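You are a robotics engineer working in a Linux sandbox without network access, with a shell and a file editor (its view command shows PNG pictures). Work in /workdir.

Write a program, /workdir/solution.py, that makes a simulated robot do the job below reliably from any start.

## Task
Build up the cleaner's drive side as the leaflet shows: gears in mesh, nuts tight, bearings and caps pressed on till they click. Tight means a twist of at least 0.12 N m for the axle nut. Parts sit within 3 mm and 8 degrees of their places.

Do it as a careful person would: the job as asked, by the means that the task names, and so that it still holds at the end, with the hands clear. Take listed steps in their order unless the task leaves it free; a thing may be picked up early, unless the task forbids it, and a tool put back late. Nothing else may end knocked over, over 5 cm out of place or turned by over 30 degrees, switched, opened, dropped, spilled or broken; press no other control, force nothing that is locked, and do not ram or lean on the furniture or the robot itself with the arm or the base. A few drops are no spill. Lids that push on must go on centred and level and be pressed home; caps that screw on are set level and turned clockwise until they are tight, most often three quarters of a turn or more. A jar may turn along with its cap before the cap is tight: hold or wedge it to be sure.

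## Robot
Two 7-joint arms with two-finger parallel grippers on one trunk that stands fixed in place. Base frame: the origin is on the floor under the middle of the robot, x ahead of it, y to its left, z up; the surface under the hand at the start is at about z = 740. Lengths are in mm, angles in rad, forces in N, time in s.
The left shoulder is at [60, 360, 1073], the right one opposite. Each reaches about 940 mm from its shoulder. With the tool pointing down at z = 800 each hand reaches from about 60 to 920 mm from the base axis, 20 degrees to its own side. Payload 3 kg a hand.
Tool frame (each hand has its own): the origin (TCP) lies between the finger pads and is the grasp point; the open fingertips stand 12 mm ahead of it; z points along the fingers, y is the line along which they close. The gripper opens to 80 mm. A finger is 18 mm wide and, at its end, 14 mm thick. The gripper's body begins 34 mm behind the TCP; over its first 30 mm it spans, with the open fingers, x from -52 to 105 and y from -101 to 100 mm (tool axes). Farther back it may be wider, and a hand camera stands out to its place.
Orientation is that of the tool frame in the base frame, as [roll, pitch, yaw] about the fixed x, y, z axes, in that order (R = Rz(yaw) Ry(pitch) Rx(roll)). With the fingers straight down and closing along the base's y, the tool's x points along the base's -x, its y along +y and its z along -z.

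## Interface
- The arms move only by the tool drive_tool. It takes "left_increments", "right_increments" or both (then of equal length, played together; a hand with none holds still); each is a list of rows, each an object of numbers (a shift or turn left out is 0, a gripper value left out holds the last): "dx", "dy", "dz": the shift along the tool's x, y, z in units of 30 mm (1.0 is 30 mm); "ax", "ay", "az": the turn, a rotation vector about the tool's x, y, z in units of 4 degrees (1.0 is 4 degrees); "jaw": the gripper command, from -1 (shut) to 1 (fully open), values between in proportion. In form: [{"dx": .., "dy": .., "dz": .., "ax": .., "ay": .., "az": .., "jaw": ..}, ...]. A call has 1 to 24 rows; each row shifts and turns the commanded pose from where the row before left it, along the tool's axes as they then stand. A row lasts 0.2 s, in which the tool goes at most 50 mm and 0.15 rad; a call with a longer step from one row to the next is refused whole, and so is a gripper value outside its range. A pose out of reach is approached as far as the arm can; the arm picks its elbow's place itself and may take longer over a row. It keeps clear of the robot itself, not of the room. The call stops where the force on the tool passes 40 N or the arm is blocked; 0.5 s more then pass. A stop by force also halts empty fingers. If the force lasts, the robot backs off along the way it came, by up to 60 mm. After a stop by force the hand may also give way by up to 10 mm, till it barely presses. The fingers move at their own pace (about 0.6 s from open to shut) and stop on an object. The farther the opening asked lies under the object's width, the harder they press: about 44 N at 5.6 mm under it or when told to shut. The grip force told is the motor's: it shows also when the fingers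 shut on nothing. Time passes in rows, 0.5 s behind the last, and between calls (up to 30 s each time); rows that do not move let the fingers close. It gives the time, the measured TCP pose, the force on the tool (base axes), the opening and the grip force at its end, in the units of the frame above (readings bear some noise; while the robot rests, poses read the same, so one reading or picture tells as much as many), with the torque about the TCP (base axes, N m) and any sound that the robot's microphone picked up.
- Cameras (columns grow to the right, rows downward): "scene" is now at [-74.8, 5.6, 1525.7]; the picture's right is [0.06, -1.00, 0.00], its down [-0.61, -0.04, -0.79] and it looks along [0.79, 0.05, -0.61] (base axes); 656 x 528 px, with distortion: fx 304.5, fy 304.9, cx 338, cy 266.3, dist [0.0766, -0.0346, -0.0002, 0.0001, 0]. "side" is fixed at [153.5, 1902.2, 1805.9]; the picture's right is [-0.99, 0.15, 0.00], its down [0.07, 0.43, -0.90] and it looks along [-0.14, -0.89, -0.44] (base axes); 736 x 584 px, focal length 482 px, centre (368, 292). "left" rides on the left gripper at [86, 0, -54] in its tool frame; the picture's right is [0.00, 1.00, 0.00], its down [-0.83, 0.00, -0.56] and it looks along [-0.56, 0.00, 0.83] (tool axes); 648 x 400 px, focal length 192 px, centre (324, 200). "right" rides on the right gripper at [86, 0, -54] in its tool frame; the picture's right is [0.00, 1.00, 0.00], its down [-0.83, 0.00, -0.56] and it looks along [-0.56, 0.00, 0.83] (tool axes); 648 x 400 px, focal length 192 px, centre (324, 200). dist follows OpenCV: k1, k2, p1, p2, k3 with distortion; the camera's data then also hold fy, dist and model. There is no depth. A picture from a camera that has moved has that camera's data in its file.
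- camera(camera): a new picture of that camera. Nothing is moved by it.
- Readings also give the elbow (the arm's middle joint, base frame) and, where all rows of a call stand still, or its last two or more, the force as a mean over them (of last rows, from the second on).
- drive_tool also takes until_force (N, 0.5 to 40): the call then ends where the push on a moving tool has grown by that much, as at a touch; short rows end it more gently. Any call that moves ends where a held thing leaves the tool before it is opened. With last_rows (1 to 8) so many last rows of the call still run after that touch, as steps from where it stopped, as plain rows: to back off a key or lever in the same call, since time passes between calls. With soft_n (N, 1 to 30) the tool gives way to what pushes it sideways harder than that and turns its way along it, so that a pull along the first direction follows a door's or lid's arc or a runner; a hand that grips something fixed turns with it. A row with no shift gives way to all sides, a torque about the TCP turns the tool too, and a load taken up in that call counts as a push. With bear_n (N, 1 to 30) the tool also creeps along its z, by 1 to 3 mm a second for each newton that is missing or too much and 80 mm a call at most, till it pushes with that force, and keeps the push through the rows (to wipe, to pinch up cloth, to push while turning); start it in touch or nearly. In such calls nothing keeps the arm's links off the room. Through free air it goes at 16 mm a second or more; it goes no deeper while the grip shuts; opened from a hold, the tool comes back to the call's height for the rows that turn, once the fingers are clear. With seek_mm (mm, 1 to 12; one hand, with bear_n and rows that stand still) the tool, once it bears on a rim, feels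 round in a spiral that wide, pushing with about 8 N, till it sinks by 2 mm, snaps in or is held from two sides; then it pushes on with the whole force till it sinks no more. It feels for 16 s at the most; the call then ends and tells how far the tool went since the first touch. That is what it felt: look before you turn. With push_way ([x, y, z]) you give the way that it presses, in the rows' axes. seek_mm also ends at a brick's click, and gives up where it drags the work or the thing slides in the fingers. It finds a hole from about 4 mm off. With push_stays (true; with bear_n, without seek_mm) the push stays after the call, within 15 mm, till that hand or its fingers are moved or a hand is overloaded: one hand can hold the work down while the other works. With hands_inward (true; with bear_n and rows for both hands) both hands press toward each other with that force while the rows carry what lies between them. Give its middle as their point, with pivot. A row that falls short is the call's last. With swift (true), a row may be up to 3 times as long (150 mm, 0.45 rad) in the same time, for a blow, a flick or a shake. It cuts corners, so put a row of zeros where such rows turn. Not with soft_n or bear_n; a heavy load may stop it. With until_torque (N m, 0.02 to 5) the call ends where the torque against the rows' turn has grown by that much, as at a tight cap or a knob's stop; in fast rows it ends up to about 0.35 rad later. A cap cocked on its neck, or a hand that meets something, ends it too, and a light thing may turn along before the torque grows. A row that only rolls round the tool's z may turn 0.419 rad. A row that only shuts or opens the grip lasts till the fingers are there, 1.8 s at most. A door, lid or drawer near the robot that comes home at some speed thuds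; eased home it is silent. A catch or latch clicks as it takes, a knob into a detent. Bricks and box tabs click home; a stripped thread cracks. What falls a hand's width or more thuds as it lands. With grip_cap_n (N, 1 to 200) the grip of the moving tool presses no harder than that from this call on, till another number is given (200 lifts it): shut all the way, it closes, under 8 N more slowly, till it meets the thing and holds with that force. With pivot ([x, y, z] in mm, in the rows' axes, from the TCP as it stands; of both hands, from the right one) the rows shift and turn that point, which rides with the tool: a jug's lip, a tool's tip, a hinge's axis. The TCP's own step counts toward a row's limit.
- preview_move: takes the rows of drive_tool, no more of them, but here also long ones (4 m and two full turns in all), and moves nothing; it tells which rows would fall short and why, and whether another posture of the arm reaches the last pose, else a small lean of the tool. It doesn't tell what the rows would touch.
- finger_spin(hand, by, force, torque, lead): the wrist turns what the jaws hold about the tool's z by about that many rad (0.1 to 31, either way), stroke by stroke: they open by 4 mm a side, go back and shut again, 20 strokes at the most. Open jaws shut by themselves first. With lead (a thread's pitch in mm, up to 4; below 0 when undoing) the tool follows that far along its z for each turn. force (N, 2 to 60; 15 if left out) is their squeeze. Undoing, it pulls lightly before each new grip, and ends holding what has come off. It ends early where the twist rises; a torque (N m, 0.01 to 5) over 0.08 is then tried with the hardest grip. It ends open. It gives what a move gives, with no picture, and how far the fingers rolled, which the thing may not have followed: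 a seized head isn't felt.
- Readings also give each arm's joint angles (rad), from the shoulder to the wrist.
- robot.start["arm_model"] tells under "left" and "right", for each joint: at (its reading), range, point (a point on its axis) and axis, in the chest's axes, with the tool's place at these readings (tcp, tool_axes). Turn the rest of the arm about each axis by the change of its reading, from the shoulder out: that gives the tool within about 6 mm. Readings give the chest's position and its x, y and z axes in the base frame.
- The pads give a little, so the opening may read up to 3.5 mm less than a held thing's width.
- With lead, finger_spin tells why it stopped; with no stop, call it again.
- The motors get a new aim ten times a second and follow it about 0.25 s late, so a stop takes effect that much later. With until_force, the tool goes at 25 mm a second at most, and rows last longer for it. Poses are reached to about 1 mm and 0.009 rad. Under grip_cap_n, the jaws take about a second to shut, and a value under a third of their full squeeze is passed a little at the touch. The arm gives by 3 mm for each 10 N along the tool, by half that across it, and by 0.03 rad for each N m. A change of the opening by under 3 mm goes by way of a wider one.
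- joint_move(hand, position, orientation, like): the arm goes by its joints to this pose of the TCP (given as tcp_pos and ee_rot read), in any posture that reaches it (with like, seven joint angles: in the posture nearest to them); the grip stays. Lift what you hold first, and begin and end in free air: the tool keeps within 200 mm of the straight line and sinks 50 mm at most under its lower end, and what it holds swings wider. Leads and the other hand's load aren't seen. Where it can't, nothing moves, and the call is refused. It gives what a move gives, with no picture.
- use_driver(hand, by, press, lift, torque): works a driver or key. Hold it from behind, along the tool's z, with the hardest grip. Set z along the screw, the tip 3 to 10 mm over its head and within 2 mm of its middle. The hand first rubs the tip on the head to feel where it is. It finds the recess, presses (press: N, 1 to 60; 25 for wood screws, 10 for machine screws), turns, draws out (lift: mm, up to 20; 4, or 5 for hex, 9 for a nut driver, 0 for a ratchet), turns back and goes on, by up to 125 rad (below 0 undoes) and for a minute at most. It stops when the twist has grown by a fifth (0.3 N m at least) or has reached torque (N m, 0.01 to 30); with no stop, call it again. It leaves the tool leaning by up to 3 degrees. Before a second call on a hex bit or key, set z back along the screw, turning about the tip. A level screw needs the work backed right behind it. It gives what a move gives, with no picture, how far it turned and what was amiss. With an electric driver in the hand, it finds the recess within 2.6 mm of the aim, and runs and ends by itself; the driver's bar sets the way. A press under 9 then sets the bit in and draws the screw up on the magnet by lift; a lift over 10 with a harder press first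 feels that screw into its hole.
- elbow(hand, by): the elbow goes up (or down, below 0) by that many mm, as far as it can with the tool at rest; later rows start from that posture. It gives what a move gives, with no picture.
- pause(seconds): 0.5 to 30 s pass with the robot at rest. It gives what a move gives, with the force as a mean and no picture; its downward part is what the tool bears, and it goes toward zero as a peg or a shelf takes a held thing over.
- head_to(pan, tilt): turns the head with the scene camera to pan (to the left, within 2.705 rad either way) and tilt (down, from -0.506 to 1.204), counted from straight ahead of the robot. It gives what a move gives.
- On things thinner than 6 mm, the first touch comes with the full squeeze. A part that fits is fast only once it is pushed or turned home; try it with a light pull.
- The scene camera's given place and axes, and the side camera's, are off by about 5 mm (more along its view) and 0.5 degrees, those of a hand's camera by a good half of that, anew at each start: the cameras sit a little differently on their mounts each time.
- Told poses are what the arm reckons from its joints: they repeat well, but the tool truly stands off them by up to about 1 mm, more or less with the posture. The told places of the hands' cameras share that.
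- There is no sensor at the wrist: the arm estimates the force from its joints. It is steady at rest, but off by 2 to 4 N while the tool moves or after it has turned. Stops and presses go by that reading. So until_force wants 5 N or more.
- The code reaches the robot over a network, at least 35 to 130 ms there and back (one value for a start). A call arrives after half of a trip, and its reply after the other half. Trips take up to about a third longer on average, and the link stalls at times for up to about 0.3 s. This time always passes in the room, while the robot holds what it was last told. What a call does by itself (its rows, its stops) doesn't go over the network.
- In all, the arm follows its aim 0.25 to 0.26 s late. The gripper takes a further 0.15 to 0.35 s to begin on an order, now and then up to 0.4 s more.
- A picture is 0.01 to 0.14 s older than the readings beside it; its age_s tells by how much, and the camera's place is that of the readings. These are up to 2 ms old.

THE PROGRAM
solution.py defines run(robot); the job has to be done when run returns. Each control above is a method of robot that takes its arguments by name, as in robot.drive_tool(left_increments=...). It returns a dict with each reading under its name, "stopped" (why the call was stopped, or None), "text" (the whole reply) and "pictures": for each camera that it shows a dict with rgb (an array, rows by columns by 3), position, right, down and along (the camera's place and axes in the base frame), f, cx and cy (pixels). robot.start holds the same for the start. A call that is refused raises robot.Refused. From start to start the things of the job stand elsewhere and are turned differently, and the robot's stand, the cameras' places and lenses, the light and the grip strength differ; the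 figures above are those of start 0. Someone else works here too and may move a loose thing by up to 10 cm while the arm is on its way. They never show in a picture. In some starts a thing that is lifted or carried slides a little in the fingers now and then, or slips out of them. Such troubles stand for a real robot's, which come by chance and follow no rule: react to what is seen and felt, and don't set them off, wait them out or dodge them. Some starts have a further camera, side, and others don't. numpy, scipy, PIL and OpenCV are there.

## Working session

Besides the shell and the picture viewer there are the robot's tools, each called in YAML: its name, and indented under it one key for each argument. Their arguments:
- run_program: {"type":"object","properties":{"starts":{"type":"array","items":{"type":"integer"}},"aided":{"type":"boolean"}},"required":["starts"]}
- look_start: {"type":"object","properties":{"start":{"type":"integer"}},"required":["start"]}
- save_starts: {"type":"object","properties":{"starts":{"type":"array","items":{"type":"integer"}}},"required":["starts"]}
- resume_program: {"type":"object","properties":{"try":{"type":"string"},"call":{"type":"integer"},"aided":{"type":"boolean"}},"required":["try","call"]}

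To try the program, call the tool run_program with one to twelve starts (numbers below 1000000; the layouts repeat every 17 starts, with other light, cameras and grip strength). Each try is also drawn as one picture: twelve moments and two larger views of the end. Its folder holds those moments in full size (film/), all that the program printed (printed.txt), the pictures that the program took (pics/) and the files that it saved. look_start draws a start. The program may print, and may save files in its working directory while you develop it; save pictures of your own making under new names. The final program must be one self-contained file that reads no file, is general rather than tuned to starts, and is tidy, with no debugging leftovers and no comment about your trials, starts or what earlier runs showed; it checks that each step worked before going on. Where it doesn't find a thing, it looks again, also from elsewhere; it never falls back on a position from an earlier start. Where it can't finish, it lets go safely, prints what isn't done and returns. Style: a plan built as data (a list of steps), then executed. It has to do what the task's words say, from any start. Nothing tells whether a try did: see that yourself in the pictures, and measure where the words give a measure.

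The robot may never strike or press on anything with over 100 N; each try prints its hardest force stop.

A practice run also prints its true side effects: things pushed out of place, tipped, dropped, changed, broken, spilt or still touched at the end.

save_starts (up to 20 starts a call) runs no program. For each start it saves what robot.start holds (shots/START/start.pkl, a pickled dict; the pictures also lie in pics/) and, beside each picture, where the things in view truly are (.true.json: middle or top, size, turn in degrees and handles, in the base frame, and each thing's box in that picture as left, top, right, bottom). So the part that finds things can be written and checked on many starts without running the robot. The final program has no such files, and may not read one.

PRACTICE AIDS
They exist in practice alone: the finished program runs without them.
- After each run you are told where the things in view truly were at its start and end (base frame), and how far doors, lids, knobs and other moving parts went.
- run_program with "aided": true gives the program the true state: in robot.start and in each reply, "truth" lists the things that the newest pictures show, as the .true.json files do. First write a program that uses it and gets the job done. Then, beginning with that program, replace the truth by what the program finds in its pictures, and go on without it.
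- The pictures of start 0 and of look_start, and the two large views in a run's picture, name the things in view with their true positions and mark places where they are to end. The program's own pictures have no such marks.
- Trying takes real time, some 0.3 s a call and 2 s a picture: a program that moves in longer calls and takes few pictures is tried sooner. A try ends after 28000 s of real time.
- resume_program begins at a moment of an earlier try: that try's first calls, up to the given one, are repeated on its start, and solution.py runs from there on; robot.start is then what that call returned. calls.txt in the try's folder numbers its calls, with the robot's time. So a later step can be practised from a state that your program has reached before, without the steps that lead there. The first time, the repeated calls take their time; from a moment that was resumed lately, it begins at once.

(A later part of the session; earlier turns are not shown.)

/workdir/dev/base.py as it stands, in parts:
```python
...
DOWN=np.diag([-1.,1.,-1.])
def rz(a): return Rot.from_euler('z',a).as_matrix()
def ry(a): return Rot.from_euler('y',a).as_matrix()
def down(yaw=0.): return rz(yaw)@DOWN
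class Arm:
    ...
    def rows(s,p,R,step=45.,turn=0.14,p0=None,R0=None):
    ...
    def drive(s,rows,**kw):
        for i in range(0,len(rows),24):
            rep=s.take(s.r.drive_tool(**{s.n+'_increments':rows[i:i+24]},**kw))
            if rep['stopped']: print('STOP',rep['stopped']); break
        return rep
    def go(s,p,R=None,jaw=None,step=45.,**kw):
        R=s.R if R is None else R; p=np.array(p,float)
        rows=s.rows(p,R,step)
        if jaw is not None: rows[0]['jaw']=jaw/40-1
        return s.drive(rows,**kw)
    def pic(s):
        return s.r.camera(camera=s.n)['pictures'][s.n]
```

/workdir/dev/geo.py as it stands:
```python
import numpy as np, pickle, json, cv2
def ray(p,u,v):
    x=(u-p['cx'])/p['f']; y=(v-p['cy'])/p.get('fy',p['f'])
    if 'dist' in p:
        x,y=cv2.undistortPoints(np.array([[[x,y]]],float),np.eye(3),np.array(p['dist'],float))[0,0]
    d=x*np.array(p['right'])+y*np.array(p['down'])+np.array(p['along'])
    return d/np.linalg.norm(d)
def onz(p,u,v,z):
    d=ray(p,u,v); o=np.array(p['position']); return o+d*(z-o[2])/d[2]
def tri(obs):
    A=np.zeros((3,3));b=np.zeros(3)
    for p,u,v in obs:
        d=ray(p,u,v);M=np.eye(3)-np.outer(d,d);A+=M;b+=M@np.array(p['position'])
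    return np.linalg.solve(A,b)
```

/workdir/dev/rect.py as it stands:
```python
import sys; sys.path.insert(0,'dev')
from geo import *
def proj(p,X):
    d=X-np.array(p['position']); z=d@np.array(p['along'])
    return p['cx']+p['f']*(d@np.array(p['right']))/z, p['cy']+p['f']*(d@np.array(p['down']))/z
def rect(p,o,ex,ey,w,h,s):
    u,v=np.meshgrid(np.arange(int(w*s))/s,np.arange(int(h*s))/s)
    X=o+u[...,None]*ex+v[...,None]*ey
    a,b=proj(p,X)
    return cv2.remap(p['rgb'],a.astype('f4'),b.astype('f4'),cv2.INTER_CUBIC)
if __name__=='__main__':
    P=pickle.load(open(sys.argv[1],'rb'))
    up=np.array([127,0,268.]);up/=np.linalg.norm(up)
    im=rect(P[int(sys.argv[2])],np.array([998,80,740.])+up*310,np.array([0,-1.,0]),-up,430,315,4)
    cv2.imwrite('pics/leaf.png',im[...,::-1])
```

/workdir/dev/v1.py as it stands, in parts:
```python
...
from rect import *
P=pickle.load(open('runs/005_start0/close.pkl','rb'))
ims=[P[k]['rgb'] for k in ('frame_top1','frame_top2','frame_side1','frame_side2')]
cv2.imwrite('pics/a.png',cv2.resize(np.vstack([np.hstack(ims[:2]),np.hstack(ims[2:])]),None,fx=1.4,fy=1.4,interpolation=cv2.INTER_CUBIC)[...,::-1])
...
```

View /workdir/pics/a.png

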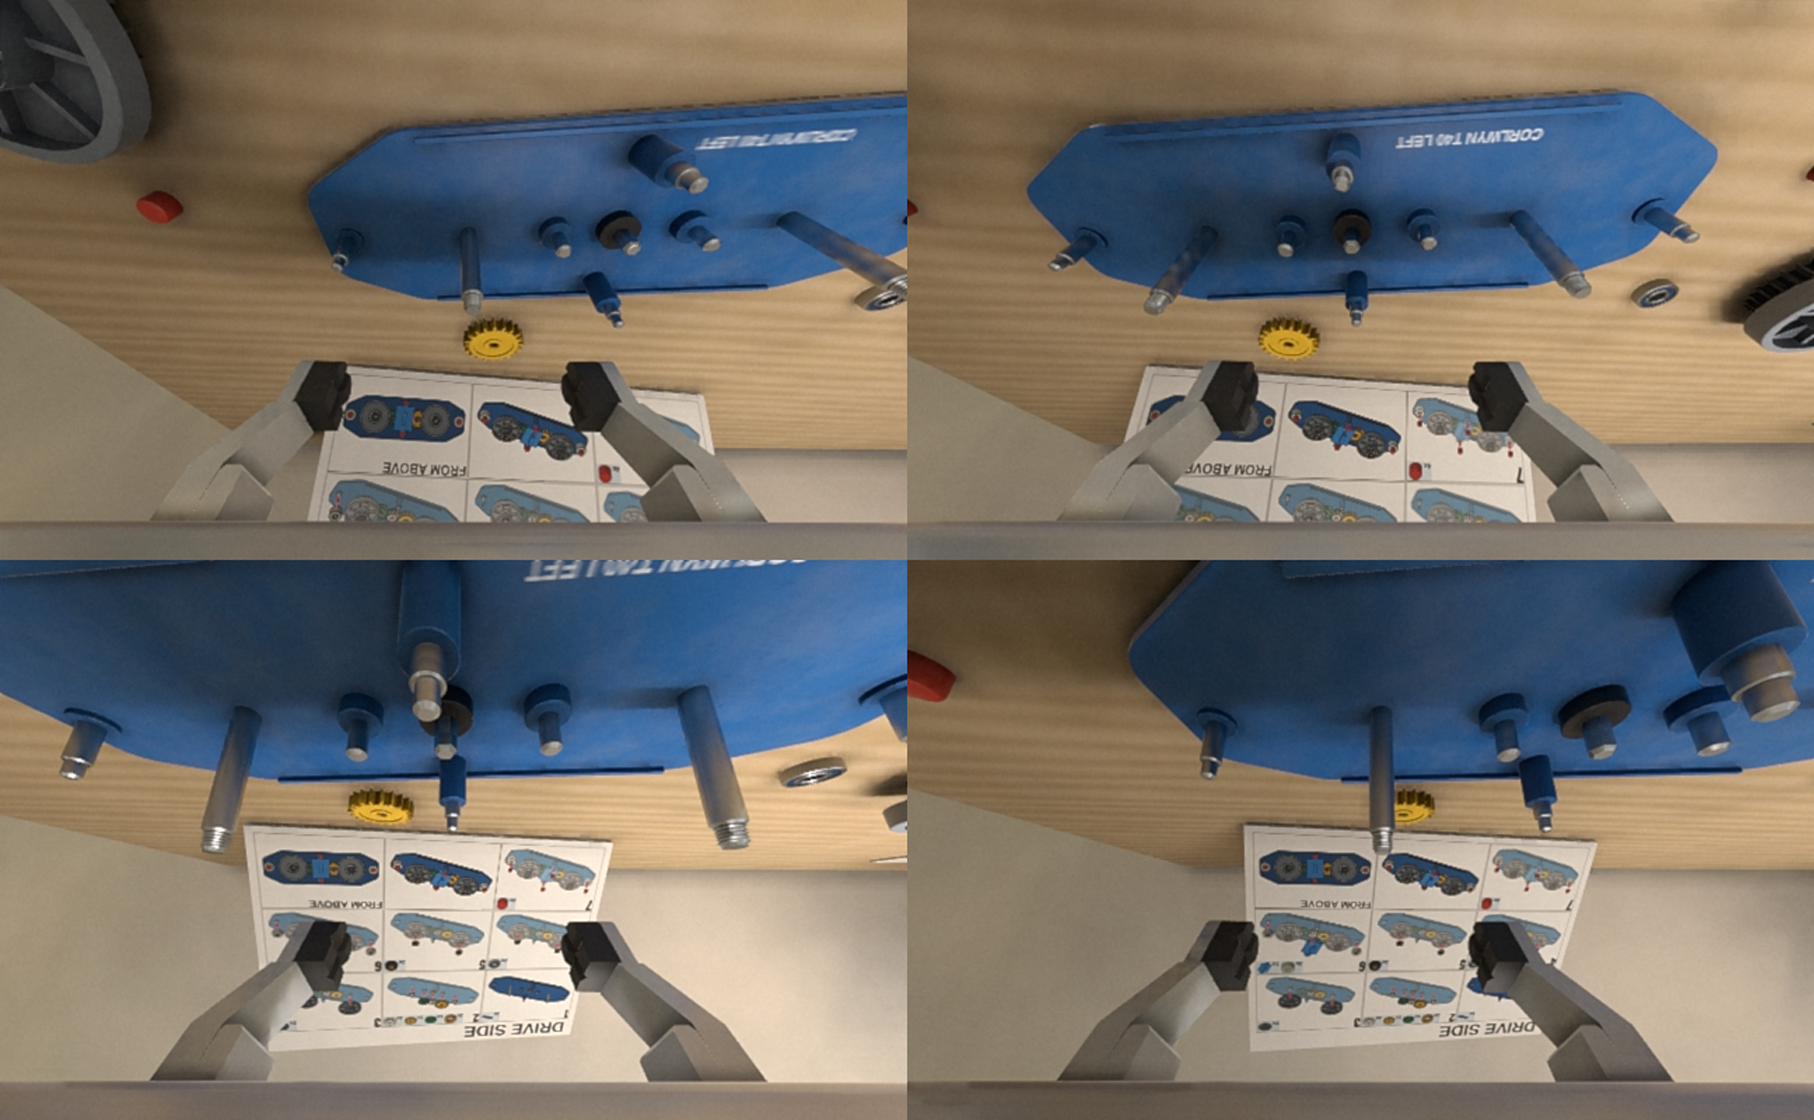

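View /workdir/pics/b.png

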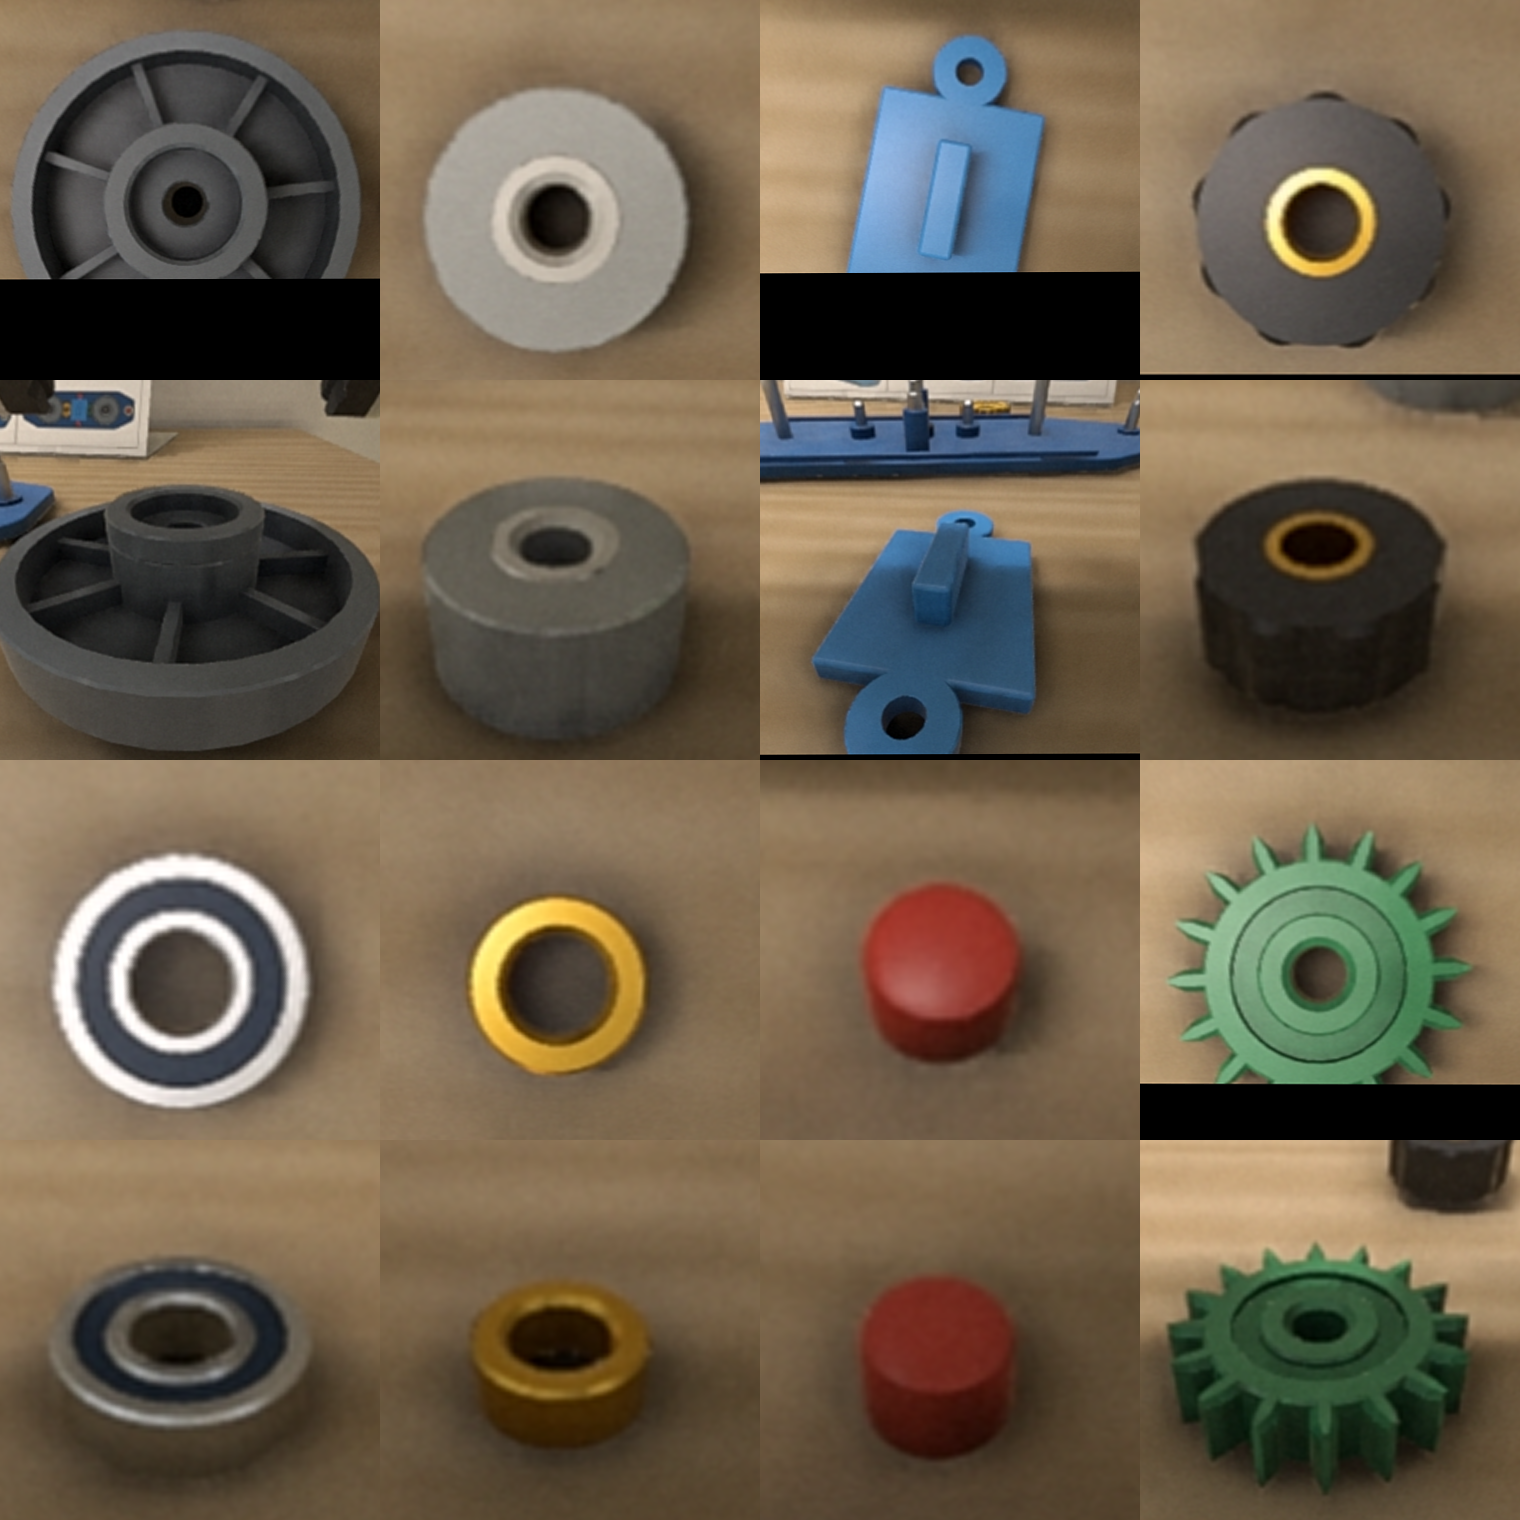

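```bash
cd /workdir; cat > dev/v2.py <<'EOF'
import sys; sys.path.insert(0,'dev')
from rect import *
P=pickle.load(open('runs/005_start0/close.pkl','rb'))
a=np.radians(-86); C=np.array([783,-103,740.]); U=np.array([np.cos(a),np.sin(a),0]);V=np.array([-np.sin(a),np.cos(a),0]);Z=np.array([0,0,1.])
def grid(im,x0,y0,s,stepx=10,stepy=10,flip=True):
    im=im.copy();h,w=im.shape[:2];ov=im.copy()
    for x in np.arange(np.ceil(x0/stepx)*stepx,x0+w/s,stepx):
        X=int(round((x-x0)*s));cv2.line(ov,(X,0),(X,h),(255,255,0),1)
    for y in np.arange(np.floor(y0/stepy)*stepy,y0-h/s,-stepy):
        Y=int(round((y0-y)*s));cv2.line(ov,(0,Y),(w,Y),(255,255,0),1)
    im=cv2.addWeighted(im,0.75,ov,0.25,0)
    for x in np.arange(np.ceil(x0/stepx)*stepx,x0+w/s,stepx):
        X=int(round((x-x0)*s));cv2.putText(im,str(int(x)),(X+1,h-3),0,0.35,(255,255,255),1)
    for y in np.arange(np.floor(y0/stepy)*stepy,y0-h/s,-stepy):
        Y=int(round((y0-y)*s));cv2.putText(im,str(int(y)),(1,Y-1),0,0.35,(255,255,255),1)
    return im
if __name__=='__main__':
    s=5
    o=[]
    for k in ('frame_side0','frame_side1','frame_side3'):
        o.append(grid(rect(P[k],C-190*U+80*Z,U,-Z,380,80,s),-190,80,s))
    cv2.imwrite('pics/a.png',np.vstack(o)[...,::-1])
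EOF
python3 dev/v2.py
```

```text
(no output)
```

View /workdir/pics/a.png

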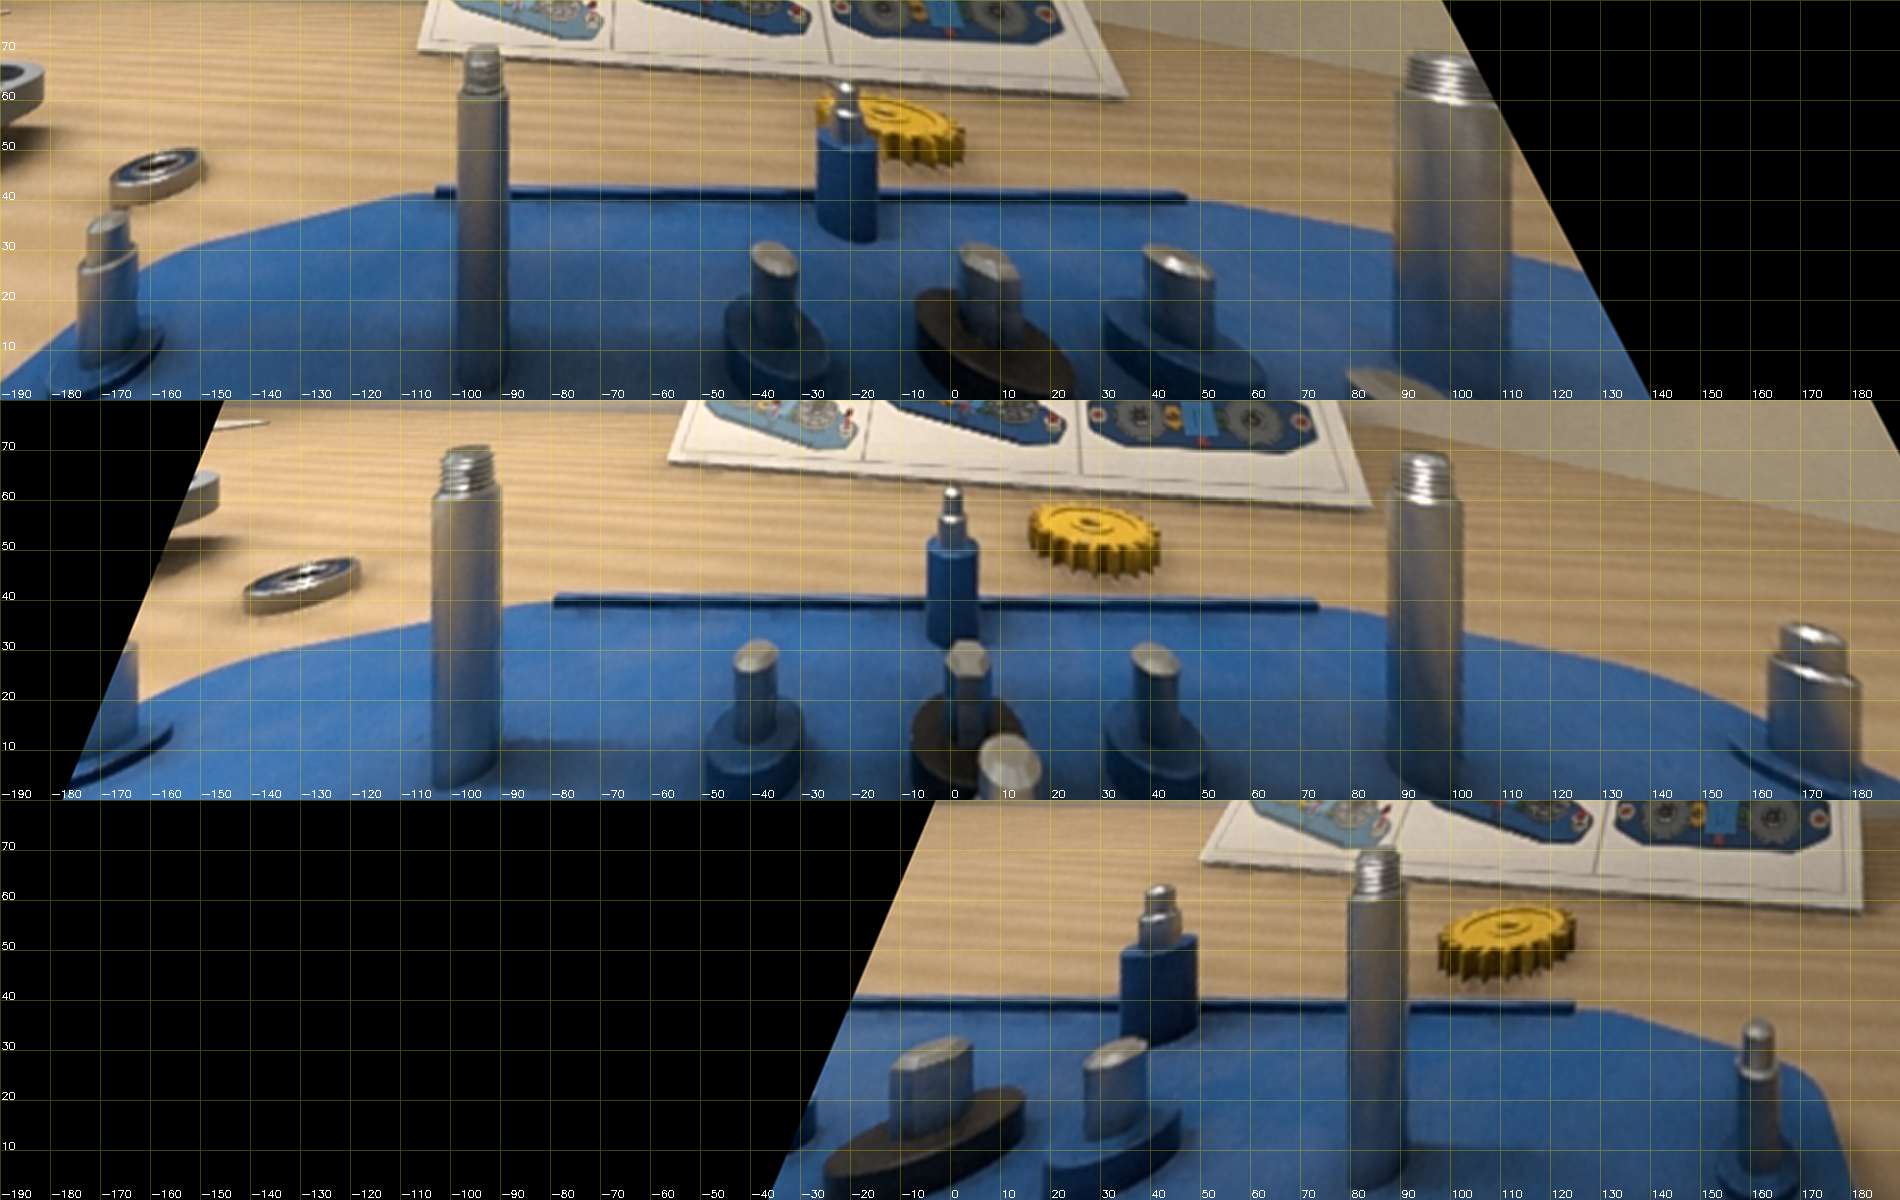

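```bash
cd /workdir; cat > dev/t1.py <<'EOF'
def run(robot):
    R=Arm(robot,'right',robot.start); L=Arm(robot,'left',robot.start)
    pics={}
    def shot(A,name,p,Rm):
        A.go(p,Rm); d=A.pic(); d['tcp']=A.p;d['R']=A.R; pics[name]=d; print(name,np.round(A.p-p,1),end='; ')
    for name,x,y,h in [('pinion',656,209,12),('roller2',590,327,18)]:
        L.go([x,y,880],down())
        shot(L,name+'_top',np.array([x+70,y,765+h]),down())
        L.go([x,y,880],down())
    L.go([500,450,1100],down())
    k=0
    for yaw,p,t in [(0,(770,-103,900),0),(0,(770,-103,835),0),(0,(760,-200,835),0),(0,(720,-30,835),0),(0.8,(760,-130,850),0),(1.57,(770,-180,835),0),(1.57,(770,-103,835),0),(1.57,(750,-60,900),0),(2.3,(740,-103,850),0),(3.14,(700,-103,835),0),(3.14,(700,-200,835),0),(3.14,(680,-103,900),0),(1.57,(700,-103,900),0),(0,(700,-103,900),0),(-0.8,(760,-130,850),0),(-1.5,(770,-130,835),0),(-1.5,(770,-200,835),0),(-1.5,(770,-160,900),0),(0,(740,-130,900),0.3),(0,(740,-130,860),-0.5),(0,(780,-130,840),-0.5)]:
        shot(R,f'f{k}',np.array(p,float),rz(yaw)@ry(t)@DOWN);k+=1
    print()
    p=np.array([700,-200,860.])
    R.go(p,down()); 
    for i in range(4):
        print(np.round(R.p-p,2),np.round(Rot.from_matrix(R.R@DOWN.T).as_rotvec(),4),R.f); R.go(p,down())
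    print('zero rows')
    for i in range(3):
        R.drive([{}]*2); print(np.round(R.p-p,2),R.f)
    print('small steps')
    for ax in ('dx','dy','dz'):
      for s in (0.3,0.3,0.3,0.3,-0.3,-0.3,-0.3,1,1,-1,-1):
        q=R.p.copy();R.drive([{ax:s/30}]); print(ax,s,np.round(R.R.T@(R.p-q),2),end=' ')
      print()
    pickle.dump(pics,open('close.pkl','wb'))
EOF
cat dev/base.py dev/t1.py > solution.py
```

```text
(no output)
```

run_program:
  starts: [0]

```text
start 0: the program ran to its end; ended at 77 s after 92 calls; force stops 0; side effects: none; picture: runs/006_start0/film.png
truly, at the start (base frame, mm): cleaner side frame middle [783.0, -103.0, 776.0], turned -86.0 degrees; white pinion middle [656.0, 209.0, 746.0], turned 34.0 degrees; large idler gear middle [906.0, -167.0, 746.0], turned 166.0 degrees; small idler gear middle [606.0, 78.0, 746.0], turned 138.0 degrees; axle spacer middle [755.0, 249.0, 744.0], turned 56.0 degrees; drive wheel middle [840.0, 237.0, 761.0], turned 171.0 degrees; bumper roller middle [590.0, 327.0, 749.0], turned -174.0 degrees; axle spacer middle [553.0, -456.0, 744.0], turned 157.0 degrees; drive wheel middle [696.0, -366.0, 761.0], turned 174.0 degrees; bumper roller middle [633.0, -246.0, 749.0], turned -82.0 degrees; gear cover middle [615.0, -130.0, 751.0], turned -100.0 degrees; sealed bearing middle [847.0, 125.0, 744.0], turned 174.0 degrees; axle nut middle [673.0, 49.0, 747.0], turned 160.0 degrees; sealed bearing middle [568.0, -322.0, 744.0], turned -123.0 degrees; axle nut middle [561.0, -223.0, 747.0], turned -12.0 degrees; push cap middle [775.0, -375.0, 746.0], turned 86.0 degrees
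truly, at the end (base frame, mm): cleaner side frame middle [783.0, -103.0, 776.0], turned -86.0 degrees; white pinion middle [656.0, 209.0, 746.0], turned 34.0 degrees; large idler gear middle [906.0, -167.0, 746.0], turned 166.0 degrees; small idler gear middle [606.0, 78.0, 746.0], turned 138.0 degrees; axle spacer middle [755.0, 249.0, 744.0], turned 56.0 degrees; drive wheel middle [840.0, 237.0, 761.0], turned 171.0 degrees; bumper roller middle [590.0, 327.0, 749.0], turned -174.0 degrees; axle spacer middle [553.0, -456.0, 744.0], turned 157.0 degrees; drive wheel middle [696.0, -366.0, 761.0], turned 174.0 degrees; bumper roller middle [633.0, -246.0, 749.0], turned -82.0 degrees; gear cover middle [615.0, -130.0, 751.0], turned -100.0 degrees; sealed bearing middle [847.0, 125.0, 744.0], turned 174.0 degrees; axle nut middle [673.0, 49.0, 747.0], turned 160.0 degrees; sealed bearing middle [568.0, -322.0, 744.0], turned -123.0 degrees; axle nut middle [561.0, -223.0, 747.0], turned -12.0 degrees; push cap middle [775.0, -375.0, 746.0], turned 86.0 degrees
pinion_top [0.2 0.1 0. ]; roller2_top [0.5 0.2 0.3]; f0 [-0.3 -0.6  0. ]; f1 [0.1 0.9 0.7]; f2 [ 0.1  0.2 -0.3]; f3 [-0.4  0.4 -0.7]; f4 [ 0.  -0.2  0.1]; f5 [ 0.1 -0.5 -0.3]; f6 [ 0.6 -0.4  0.3]; f7 [-0.1 -0.2 -0.1]; f8 [-0.1  0.1  0.3]; f9 [-0.5  1.1  0.3]; f10 [ 0.4 -0.6 -0.4]; f11 [ 0.1 -1.  -0.7]; f12 [0.2 1.1 1.4]; f13 [-0.1 -0.8  0.3]; f14 [-0.5  1.2 -0.1]; f15 [ 0.6 -0.5 -0.3]; f16 [-0.6  0.3  0.6]; f17 [ 0.3 -1.2 -1.5]; f18 [0.4 0.5 0.7]; f19 [ 0.1 -0.1  0.8]; f20 [-0.7  0.2 -1.4]; 
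[0.6 1.1 0.7] [ 0.0016 -0.004   0.0066] [ 1.  -0.3  0.1]
[ 0.5 -0.7  0.3] [ 0.0016 -0.001  -0.0036] [ 0.6 -0.4  0.9]
[-0.5 -0.7 -0.8] [ 0.0016 -0.001  -0.0036] [ 0.5 -0.4  1.1]
[0.9 0.6 0.7] [-0.0086  0.007   0.0056] [ 0.  -0.4  0.2]
zero rows
[-0.4  0.2 -0.6] [-0.3 -1.   1.5]
[-0.4  0.2 -0.6] [-0.3 -0.9  0.9]
[-0.4  0.2 -0.6] [-0.3 -1.4  1.2]
small steps
dx 0.3 [0. 0. 0.] dx 0.3 [ 1.2 -0.1 -0. ] dx 0.3 [-0.1  0.   0. ] dx 0.3 [ 0.  -0.   0.1] dx -0.3 [0. 0. 0.] dx -0.3 [-0.   0.  -0.1] dx -0.3 [0. 0. 0.] dx 1 [ 0.  -0.   0.1] dx 1 [ 1.  -0.1 -0.1] dx -1 [ 0.  -0.   0.1] dx -1 [-1.5   0.01 -0.3 ] 
dy 0.3 [0.  0.1 0.1] dy 0.3 [-0.1  0.  -0.1] dy 0.3 [0.1 1.  0. ] dy 0.3 [ 0.  -0.1  0.2] dy -0.3 [-0.   0.  -0.1] dy -0.3 [-0.2 -1.   0.2] dy -0.3 [-0.   0.  -0.1] dy 1 [-0.1  1.2 -0.2] dy 1 [0.3 1.  0.4] dy -1 [-0.01 -1.2  -0.4 ] dy -1 [-0.1 -0.9  0.1] 
dz 0.3 [0.  0.1 0. ] dz 0.3 [-0.  -0.1 -0. ] dz 0.3 [0.  0.2 1. ] dz 0.3 [-0.   0.  -0.1] dz -0.3 [0. 0. 0.] dz -0.3 [0. 0. 0.] dz -0.3 [ 0.1 -0.2 -0.8] dz 1 [-0.2 -0.1  0.8] dz 1 [ 0.2 -0.   1.1] dz -1 [-0.   0.1 -1. ] dz -1 [-0.2  0.  -1. ]
```

```bash
cd /workdir; cat > dev/t1.py <<'EOF'
def run(robot):
    R=Arm(robot,'right',robot.start)
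    rng=np.random.default_rng(0); log=[]
    def d(rows,tag):
        R.drive(rows); log.append((tag,rows,R.p.copy(),R.R.copy(),R.f.copy(),R.rep['right_joint angles']))
    log.append(('start',[],R.p.copy(),R.R.copy(),R.f.copy(),R.rep['right_joint angles']))
    d(R.rows(np.array([700,-200,880.]),down()),'go')
    d([{}],'zero');d([{}],'zero')
    for i in range(16): d([{'dx':0.2/30}],'ramp')
    for i in range(16): d([{'dx':-0.2/30}],'ramp')
    for i in range(12): d([{'ay':np.degrees(0.002)/4}],'rramp')
    for i in range(12): d([{'ay':-np.degrees(0.002)/4}],'rramp')
    for i in range(20):
        v=rng.uniform(-1,1,3)/30; d([dict(dx=v[0],dy=v[1],dz=v[2])],'small')
        if i%2: d([{}],'zero')
    for i in range(15):
        v=rng.uniform(-15,15,3)/30; d([dict(dx=v[0],dy=v[1],dz=v[2])],'mid'); d([{}],'zero')
    pickle.dump(log,open('log.pkl','wb'))
EOF
cat dev/base.py dev/t1.py > solution.py
```

```text
(no output)
```

run_program:
  starts: [0]

```text
start 0: the program ran to its end; ended at 91 s after 119 calls; force stops 0; side effects: none; picture: runs/007_start0/film.png
truly, at the start (base frame, mm): cleaner side frame middle [783.0, -103.0, 776.0], turned -86.0 degrees; white pinion middle [656.0, 209.0, 746.0], turned 34.0 degrees; large idler gear middle [906.0, -167.0, 746.0], turned 166.0 degrees; small idler gear middle [606.0, 78.0, 746.0], turned 138.0 degrees; axle spacer middle [755.0, 249.0, 744.0], turned 56.0 degrees; drive wheel middle [840.0, 237.0, 761.0], turned 171.0 degrees; bumper roller middle [590.0, 327.0, 749.0], turned -174.0 degrees; axle spacer middle [553.0, -456.0, 744.0], turned 157.0 degrees; drive wheel middle [696.0, -366.0, 761.0], turned 174.0 degrees; bumper roller middle [633.0, -246.0, 749.0], turned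 -82.0 degrees; gear cover middle [615.0, -130.0, 751.0], turned -100.0 degrees; sealed bearing middle [847.0, 125.0, 744.0], turned 174.0 degrees; axle nut middle [673.0, 49.0, 747.0], turned 160.0 degrees; sealed bearing middle [568.0, -322.0, 744.0], turned -123.0 degrees; axle nut middle [561.0, -223.0, 747.0], turned -12.0 degrees; push cap middle [775.0, -375.0, 746.0], turned 86.0 degrees
truly, at the end (base frame, mm): cleaner side frame middle [783.0, -103.0, 776.0], turned -86.0 degrees; white pinion middle [656.0, 209.0, 746.0], turned 34.0 degrees; large idler gear middle [906.0, -167.0, 746.0], turned 166.0 degrees; small idler gear middle [606.0, 78.0, 746.0], turned 138.0 degrees; axle spacer middle [755.0, 249.0, 744.0], turned 56.0 degrees; drive wheel middle [840.0, 237.0, 761.0], turned 171.0 degrees; bumper roller middle [590.0, 327.0, 749.0], turned -174.0 degrees; axle spacer middle [553.0, -456.0, 744.0], turned 157.0 degrees; drive wheel middle [696.0, -366.0, 761.0], turned 174.0 degrees; bumper roller middle [633.0, -246.0, 749.0], turned -82.0 degrees; gear cover middle [615.0, -130.0, 751.0], turned -100.0 degrees; sealed bearing middle [847.0, 125.0, 744.0], turned 174.0 degrees; axle nut middle [673.0, 49.0, 747.0], turned 160.0 degrees; sealed bearing middle [568.0, -322.0, 744.0], turned -123.0 degrees; axle nut middle [561.0, -223.0, 747.0], turned -12.0 degrees; push cap middle [775.0, -375.0, 746.0], turned 86.0 degrees
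```

```bash
cd /workdir; python3 -c "
import pickle,numpy as np,glob
from scipy.spatial.transform import Rotation as Rot
np.set_printoptions(suppress=True,linewidth=200,precision=2)
L=pickle.load(open(sorted(glob.glob('runs/*/log.pkl'))[-1],'rb'))
p,R=L[0][2].copy(),L[0][3].copy();D=np.diag([-1.,1,-1])
for tag,rows,q,Q,f,j in L:
    for r in rows:
        p=p+R@np.array([r.get(k,0) for k in('dx','dy','dz')])*30; R=R@Rot.from_rotvec(np.radians([4*r.get(k,0) for k in('ax','ay','az')])).as_matrix()
    print(tag[:3],*('%.1f'%x for x in q-[700,-200,880]),'|',*('%.1f'%x for x in q-p),'|',*('%.0f'%x for x in 1000*Rot.from_matrix(Q@D).as_rotvec()),end=' ;; ' )
"
```

```text
sta -115.9 -61.5 175.3 | 0.0 0.0 0.0 | 1 -0 -0 ;; go -0.4 0.0 0.6 | -0.4 -0.0 0.6 | 1 2 -0 ;; zer -0.5 -0.3 -0.2 | -0.5 -0.3 -0.2 | 1 -0 -0 ;; zer -0.5 -0.2 -0.1 | -0.5 -0.2 -0.1 | 1 -0 -0 ;; ram -0.5 -0.2 -0.2 | -0.3 -0.2 -0.2 | 1 -0 -0 ;; ram -0.5 -0.2 -0.1 | -0.1 -0.2 -0.1 | 1 -0 -0 ;; ram -0.5 -0.2 -0.2 | 0.1 -0.2 -0.2 | 1 -0 -0 ;; ram -0.5 -0.2 -0.1 | 0.3 -0.2 -0.1 | 1 -0 -0 ;; ram -0.5 -0.2 -0.1 | 0.5 -0.2 -0.1 | 1 -0 -0 ;; ram -1.3 -0.4 -0.1 | -0.1 -0.4 -0.1 | 1 -0 -0 ;; ram -1.3 -0.4 -0.2 | 0.1 -0.4 -0.2 | 1 -0 -0 ;; ram -1.3 -0.4 -0.2 | 0.3 -0.4 -0.2 | 1 -0 -0 ;; ram -1.3 -0.4 -0.2 | 0.5 -0.4 -0.2 | 1 -0 -0 ;; ram -1.3 -0.4 -0.2 | 0.7 -0.4 -0.2 | 1 -0 -0 ;; ram -1.8 0.1 -0.2 | 0.4 0.1 -0.2 | 1 -0 -0 ;; ram -2.0 -0.1 -0.3 | 0.4 -0.1 -0.3 | 1 -0 -0 ;; ram -2.0 -0.1 -0.2 | 0.6 -0.1 -0.2 | 1 -0 -0 ;; ram -3.1 -0.1 0.0 | -0.3 -0.1 -0.0 | 1 -0 -0 ;; ram -3.1 -0.2 -0.1 | -0.1 -0.2 -0.1 | 1 -0 -0 ;; ram -3.1 -0.2 -0.1 | 0.1 -0.2 -0.1 | 1 -0 -0 ;; ram -3.1 -0.2 -0.1 | -0.1 -0.2 -0.1 | 1 -0 -0 ;; ram -3.1 -0.2 -0.1 | -0.3 -0.2 -0.1 | 1 -0 -0 ;; ram -3.1 -0.1 -0.1 | -0.5 -0.1 -0.1 | 1 -0 -0 ;; ram -2.6 -0.1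 -0.2 | -0.2 -0.1 -0.2 | 1 -0 -0 ;; ram -2.4 0.0 -0.2 | -0.2 -0.0 -0.2 | 1 -0 -0 ;; ram -2.4 0.0 -0.2 | -0.4 -0.0 -0.2 | 1 -0 -0 ;; ram -1.5 0.0 -0.3 | 0.3 -0.0 -0.3 | 1 -0 -0 ;; ram -1.4 0.0 -0.2 | 0.2 -0.0 -0.2 | 1 -0 -0 ;; ram -1.4 0.0 -0.2 | 0.0 -0.0 -0.2 | 1 -0 -0 ;; ram -1.4 0.0 -0.2 | -0.2 -0.0 -0.2 | 1 -0 -0 ;; ram -1.4 0.0 -0.2 | -0.4 -0.0 -0.2 | 1 -0 -0 ;; ram -0.5 0.2 -0.5 | 0.3 0.2 -0.5 | 1 -0 -0 ;; ram -0.6 0.2 -0.4 | 0.0 0.2 -0.4 | 1 -0 -0 ;; ram -0.6 0.2 -0.4 | -0.2 0.2 -0.4 | 1 -0 -0 ;; ram -0.6 0.2 -0.4 | -0.4 0.2 -0.4 | 1 -0 -0 ;; ram -0.6 0.2 -0.4 | -0.6 0.2 -0.4 | 1 -0 -0 ;; rra -0.6 0.2 -0.4 | -0.6 0.2 -0.4 | 1 -0 -0 ;; rra -0.6 0.2 -0.4 | -0.6 0.2 -0.4 | 1 -0 -0 ;; rra -0.3 0.3 -0.2 | -0.3 0.3 -0.2 | 0 7 -1 ;; rra -0.5 0.2 -0.5 | -0.5 0.2 -0.5 | 0 9 -1 ;; rra -0.5 0.2 -0.4 | -0.5 0.2 -0.4 | 0 9 -1 ;; rra -0.5 0.2 -0.4 | -0.5 0.2 -0.4 | 0 9 -1 ;; rra -0.5 0.2 -0.4 | -0.5 0.2 -0.4 | 0 9 -1 ;; rra -0.4 0.2 -0.3 | -0.4 0.2 -0.3 | -2 17 -1 ;; rra -0.4 0.2 -0.4 | -0.4 0.2 -0.4 | -1 17 -1 ;; rra -0.4 0.2 -0.4 | -0.4 0.2 -0.4 | -1 17 -1 ;; rra -0.4 0.3 -0.4 | -0.4 0.3 -0.4 | -1 17 -1 ;; rra -0.4 0.3 -0.4 | -0.4 0.3 -0.4 | -2 27 -0 ;; rra -0.3 0.3 -0.4 | -0.3 0.3 -0.4 | -2 27 -0 ;; rra -0.4 0.3 -0.3 | -0.4 0.3 -0.3 | -2 17 0 ;; rra -0.4 0.3 -0.4 | -0.4 0.3 -0.4 | -1 17 0 ;; rra -0.4 0.3 -0.4 | -0.4 0.3 -0.4 | -1 17 0 ;; rra -0.4 0.3 -0.4 | -0.4 0.3 -0.4 | -1 17 0 ;; rra -0.4 0.3 -0.5 | -0.4 0.3 -0.5 | 0 9 0 ;; rra -0.5 0.3 -0.3 | -0.5 0.3 -0.3 | 0 9 0 ;; rra -0.5 0.3 -0.4 | -0.5 0.3 -0.4 | 0 9 0 ;; rra -0.5 0.3 -0.4 | -0.5 0.3 -0.4 | 0 9 0 ;; rra -0.5 0.3 -0.4 | -0.5 0.3 -0.4 | 0 9 0 ;; rra -0.1 0.3 -0.6 | -0.1 0.3 -0.6 | -1 0 -1 ;; rra 0.1 0.2 -0.1 | 0.1 0.2 -0.1 | -1 0 -1 ;; sma 0.1 0.4 0.8 | 0.4 0.9 -0.1 | -1 0 -1 ;; sma 0.0 0.1 -0.5 | -0.7 -0.1 -0.6 | -1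 0 -1 ;; zer 0.0 0.2 -0.4 | -0.7 0.0 -0.5 | -1 0 -1 ;; sma 0.1 0.1 -0.4 | -0.4 -0.5 -0.4 | -1 0 -1 ;; sma 0.1 1.1 0.8 | 0.5 -0.2 -0.2 | -1 0 -1 ;; zer 0.1 1.0 0.7 | 0.5 -0.3 -0.3 | -1 0 -1 ;; sma -1.0 0.2 0.8 | 0.1 -0.1 0.3 | -1 0 -1 ;; sma -1.1 1.1 0.9 | -0.6 0.0 0.4 | -1 0 -1 ;; zer -1.1 1.1 0.9 | -0.6 0.0 0.4 | -1 0 -1 ;; sma 0.0 1.2 0.6 | 0.1 0.3 -0.8 | -1 0 -1 ;; sma 0.9 1.4 0.7 | 0.2 0.2 -0.4 | -1 0 -1 ;; zer 0.8 1.3 0.5 | 0.1 0.1 -0.6 | -1 0 -1 ;; sma 0.7 1.3 -0.4 | 0.2 0.3 -0.5 | -1 0 -1 ;; sma -0.2 1.4 -0.5 | 0.3 0.0 -0.3 | -1 0 -1 ;; zer -0.1 1.4 -0.4 | 0.4 0.0 -0.2 | -1 0 -1 ;; sma -1.1 1.2 0.7 | -0.2 0.0 0.2 | -1 0 -1 ;; sma -1.1 1.3 0.6 | 0.2 0.1 -0.3 | -1 0 -1 ;; zer -1.1 1.3 0.6 | 0.2 0.1 -0.3 | -1 0 -1 ;; sma -1.4 2.2 -0.6 | -0.1 0.2 -0.7 | -1 0 -1 ;; sma -1.2 2.4 0.5 | -0.2 0.3 0.1 | -1 0 -1 ;; zer -1.1 2.4 0.4 | -0.1 0.3 -0.0 | -1 0 -1 ;; sma -1.2 2.4 0.3 | -0.0 0.6 -0.3 | -1 0 -1 ;; sma -2.0 1.2 0.5 | -0.0 -0.1 0.1 | -1 0 -1 ;; zer -2.1 1.3 0.4 | -0.1 0.0 0.0 | -1 0 -1 ;; sma -1.4 2.3 -0.5 | -0.3 0.4 -0.3 | -1 0 -1 ;; sma -0.4 3.2 0.8 | 0.2 0.5 0.1 | -1 0 -1 ;; zer -0.8 2.7 0.7 | -0.2 0.0 0.0 | -1 0 -1 ;; sma -0.8 2.7 0.7 | -0.5 0.7 -0.1 | -1 0 -1 ;; sma -0.6 1.8 1.5 | 0.3 0.4 -0.2 | -1 0 -1 ;; zer -0.7 1.8 1.4 | 0.2 0.4 -0.3 | -1 0 -1 ;; mid 1.7 -7.6 13.2 | -0.3 0.0 -0.8 | -1 0 -1 ;; zer 1.7 -7.2 13.4 | -0.3 0.4 -0.6 | -1 0 -1 ;; mid -0.3 -13.3 8.7 | 0.1 0.3 -0.1 | -1 -2 -1 ;; zer -0.4 -13.3 8.6 | 0.0 0.3 -0.2 | -1 0 -1 ;; mid 8.6 -0.9 12.3 | 0.0 -0.5 -0.5 | -1 0 -1 ;; zer 8.3 0.4 12.8 | -0.3 0.8 -0.0 | -1 0 -1 ;; mid 20.9 4.4 0.6 | 0.5 0.9 0.6 | -1 0 -1 ;; zer 20.1 4.3 -0.8 | -0.3 0.8 -0.8 | -1 0 -1 ;; mid 21.9 16.7 -0.2 | -0.3 -0.4 -0.2 | -1 0 -1 ;; zer 22.1 18.0 0.0 | -0.1 0.9 -0.0 | -1 0 -1 ;; mid 24.6 21.2 -14.4 | 0.1 0.5 0.4 | -1 0 -1 ;; zer 24.2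 21.8 -15.1 | -0.3 1.1 -0.3 | -1 0 -1 ;; mid 10.7 19.7 -23.3 | -0.3 0.2 -0.8 | -1 0 -1 ;; zer 10.7 19.7 -23.2 | -0.3 0.2 -0.7 | -1 0 -1 ;; mid 11.1 21.0 -31.4 | 0.0 0.6 -0.3 | -1 0 -1 ;; zer 10.9 21.0 -31.6 | -0.2 0.6 -0.5 | -1 0 -1 ;; mid 13.4 27.7 -38.2 | -0.2 0.3 -0.7 | -1 0 -1 ;; zer 13.2 27.8 -37.8 | -0.4 0.4 -0.3 | -1 0 -1 ;; mid 0.0 15.7 -44.8 | -0.7 -0.2 -0.5 | 2 -2 2 ;; zer 0.3 15.7 -45.1 | -0.4 -0.2 -0.8 | -1 0 -1 ;; mid -12.2 30.3 -29.9 | -0.0 0.4 -0.1 | -1 -2 -1 ;; zer -12.1 30.1 -30.2 | 0.1 0.2 -0.4 | -1 0 -1 ;; mid -23.5 43.8 -43.8 | -0.4 -0.6 -0.3 | -1 0 -1 ;; zer -23.5 44.2 -43.6 | -0.4 -0.2 -0.1 | -1 0 -1 ;; mid -12.8 59.1 -55.4 | -0.3 0.6 -0.2 | -1 -0 2 ;; zer -12.8 59.2 -55.4 | -0.3 0.7 -0.2 | -1 0 -1 ;; mid -22.9 58.1 -48.1 | -0.7 0.2 -0.9 | -1 -2 -1 ;; zer -22.7 58.1 -48.0 | -0.5 0.2 -0.8 | -1 0 -1 ;; mid -31.3 70.6 -40.6 | -0.0 -0.1 -0.5 | -1 -2 -1 ;; zer -31.5 70.8 -40.7 | -0.2 0.1 -0.6 | -1 0 -1 ;; 
```

```bash
cd /workdir; cat > dev/v3.py <<'EOF'
import sys; sys.path.insert(0,'dev')
from v2 import *
P=pickle.load(open('runs/006_start0/close.pkl','rb'))
s=4.5
a=grid(rect(P['f0'],C-195*U+70*V+6*Z,U,-V,390,140,s),-195,70,s)
X=np.array([1.,0,0]);Y=np.array([0,1.,0])
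b=[rect(P['pinion_top'],np.array([656+22,209+22,752.]),-Y,-X,44,44,10)]
for k in ('f1','f6','f9'):
    b.append(rect(P[k],C-22*U+22*V+29*Z,U,-V,44,44,10))
b=np.hstack(b); b=b[:,:a.shape[1]]
cv2.imwrite('pics/a.png',np.vstack([a,b])[...,::-1])
EOF
python3 dev/v3.py
```

```text
(no output)
```

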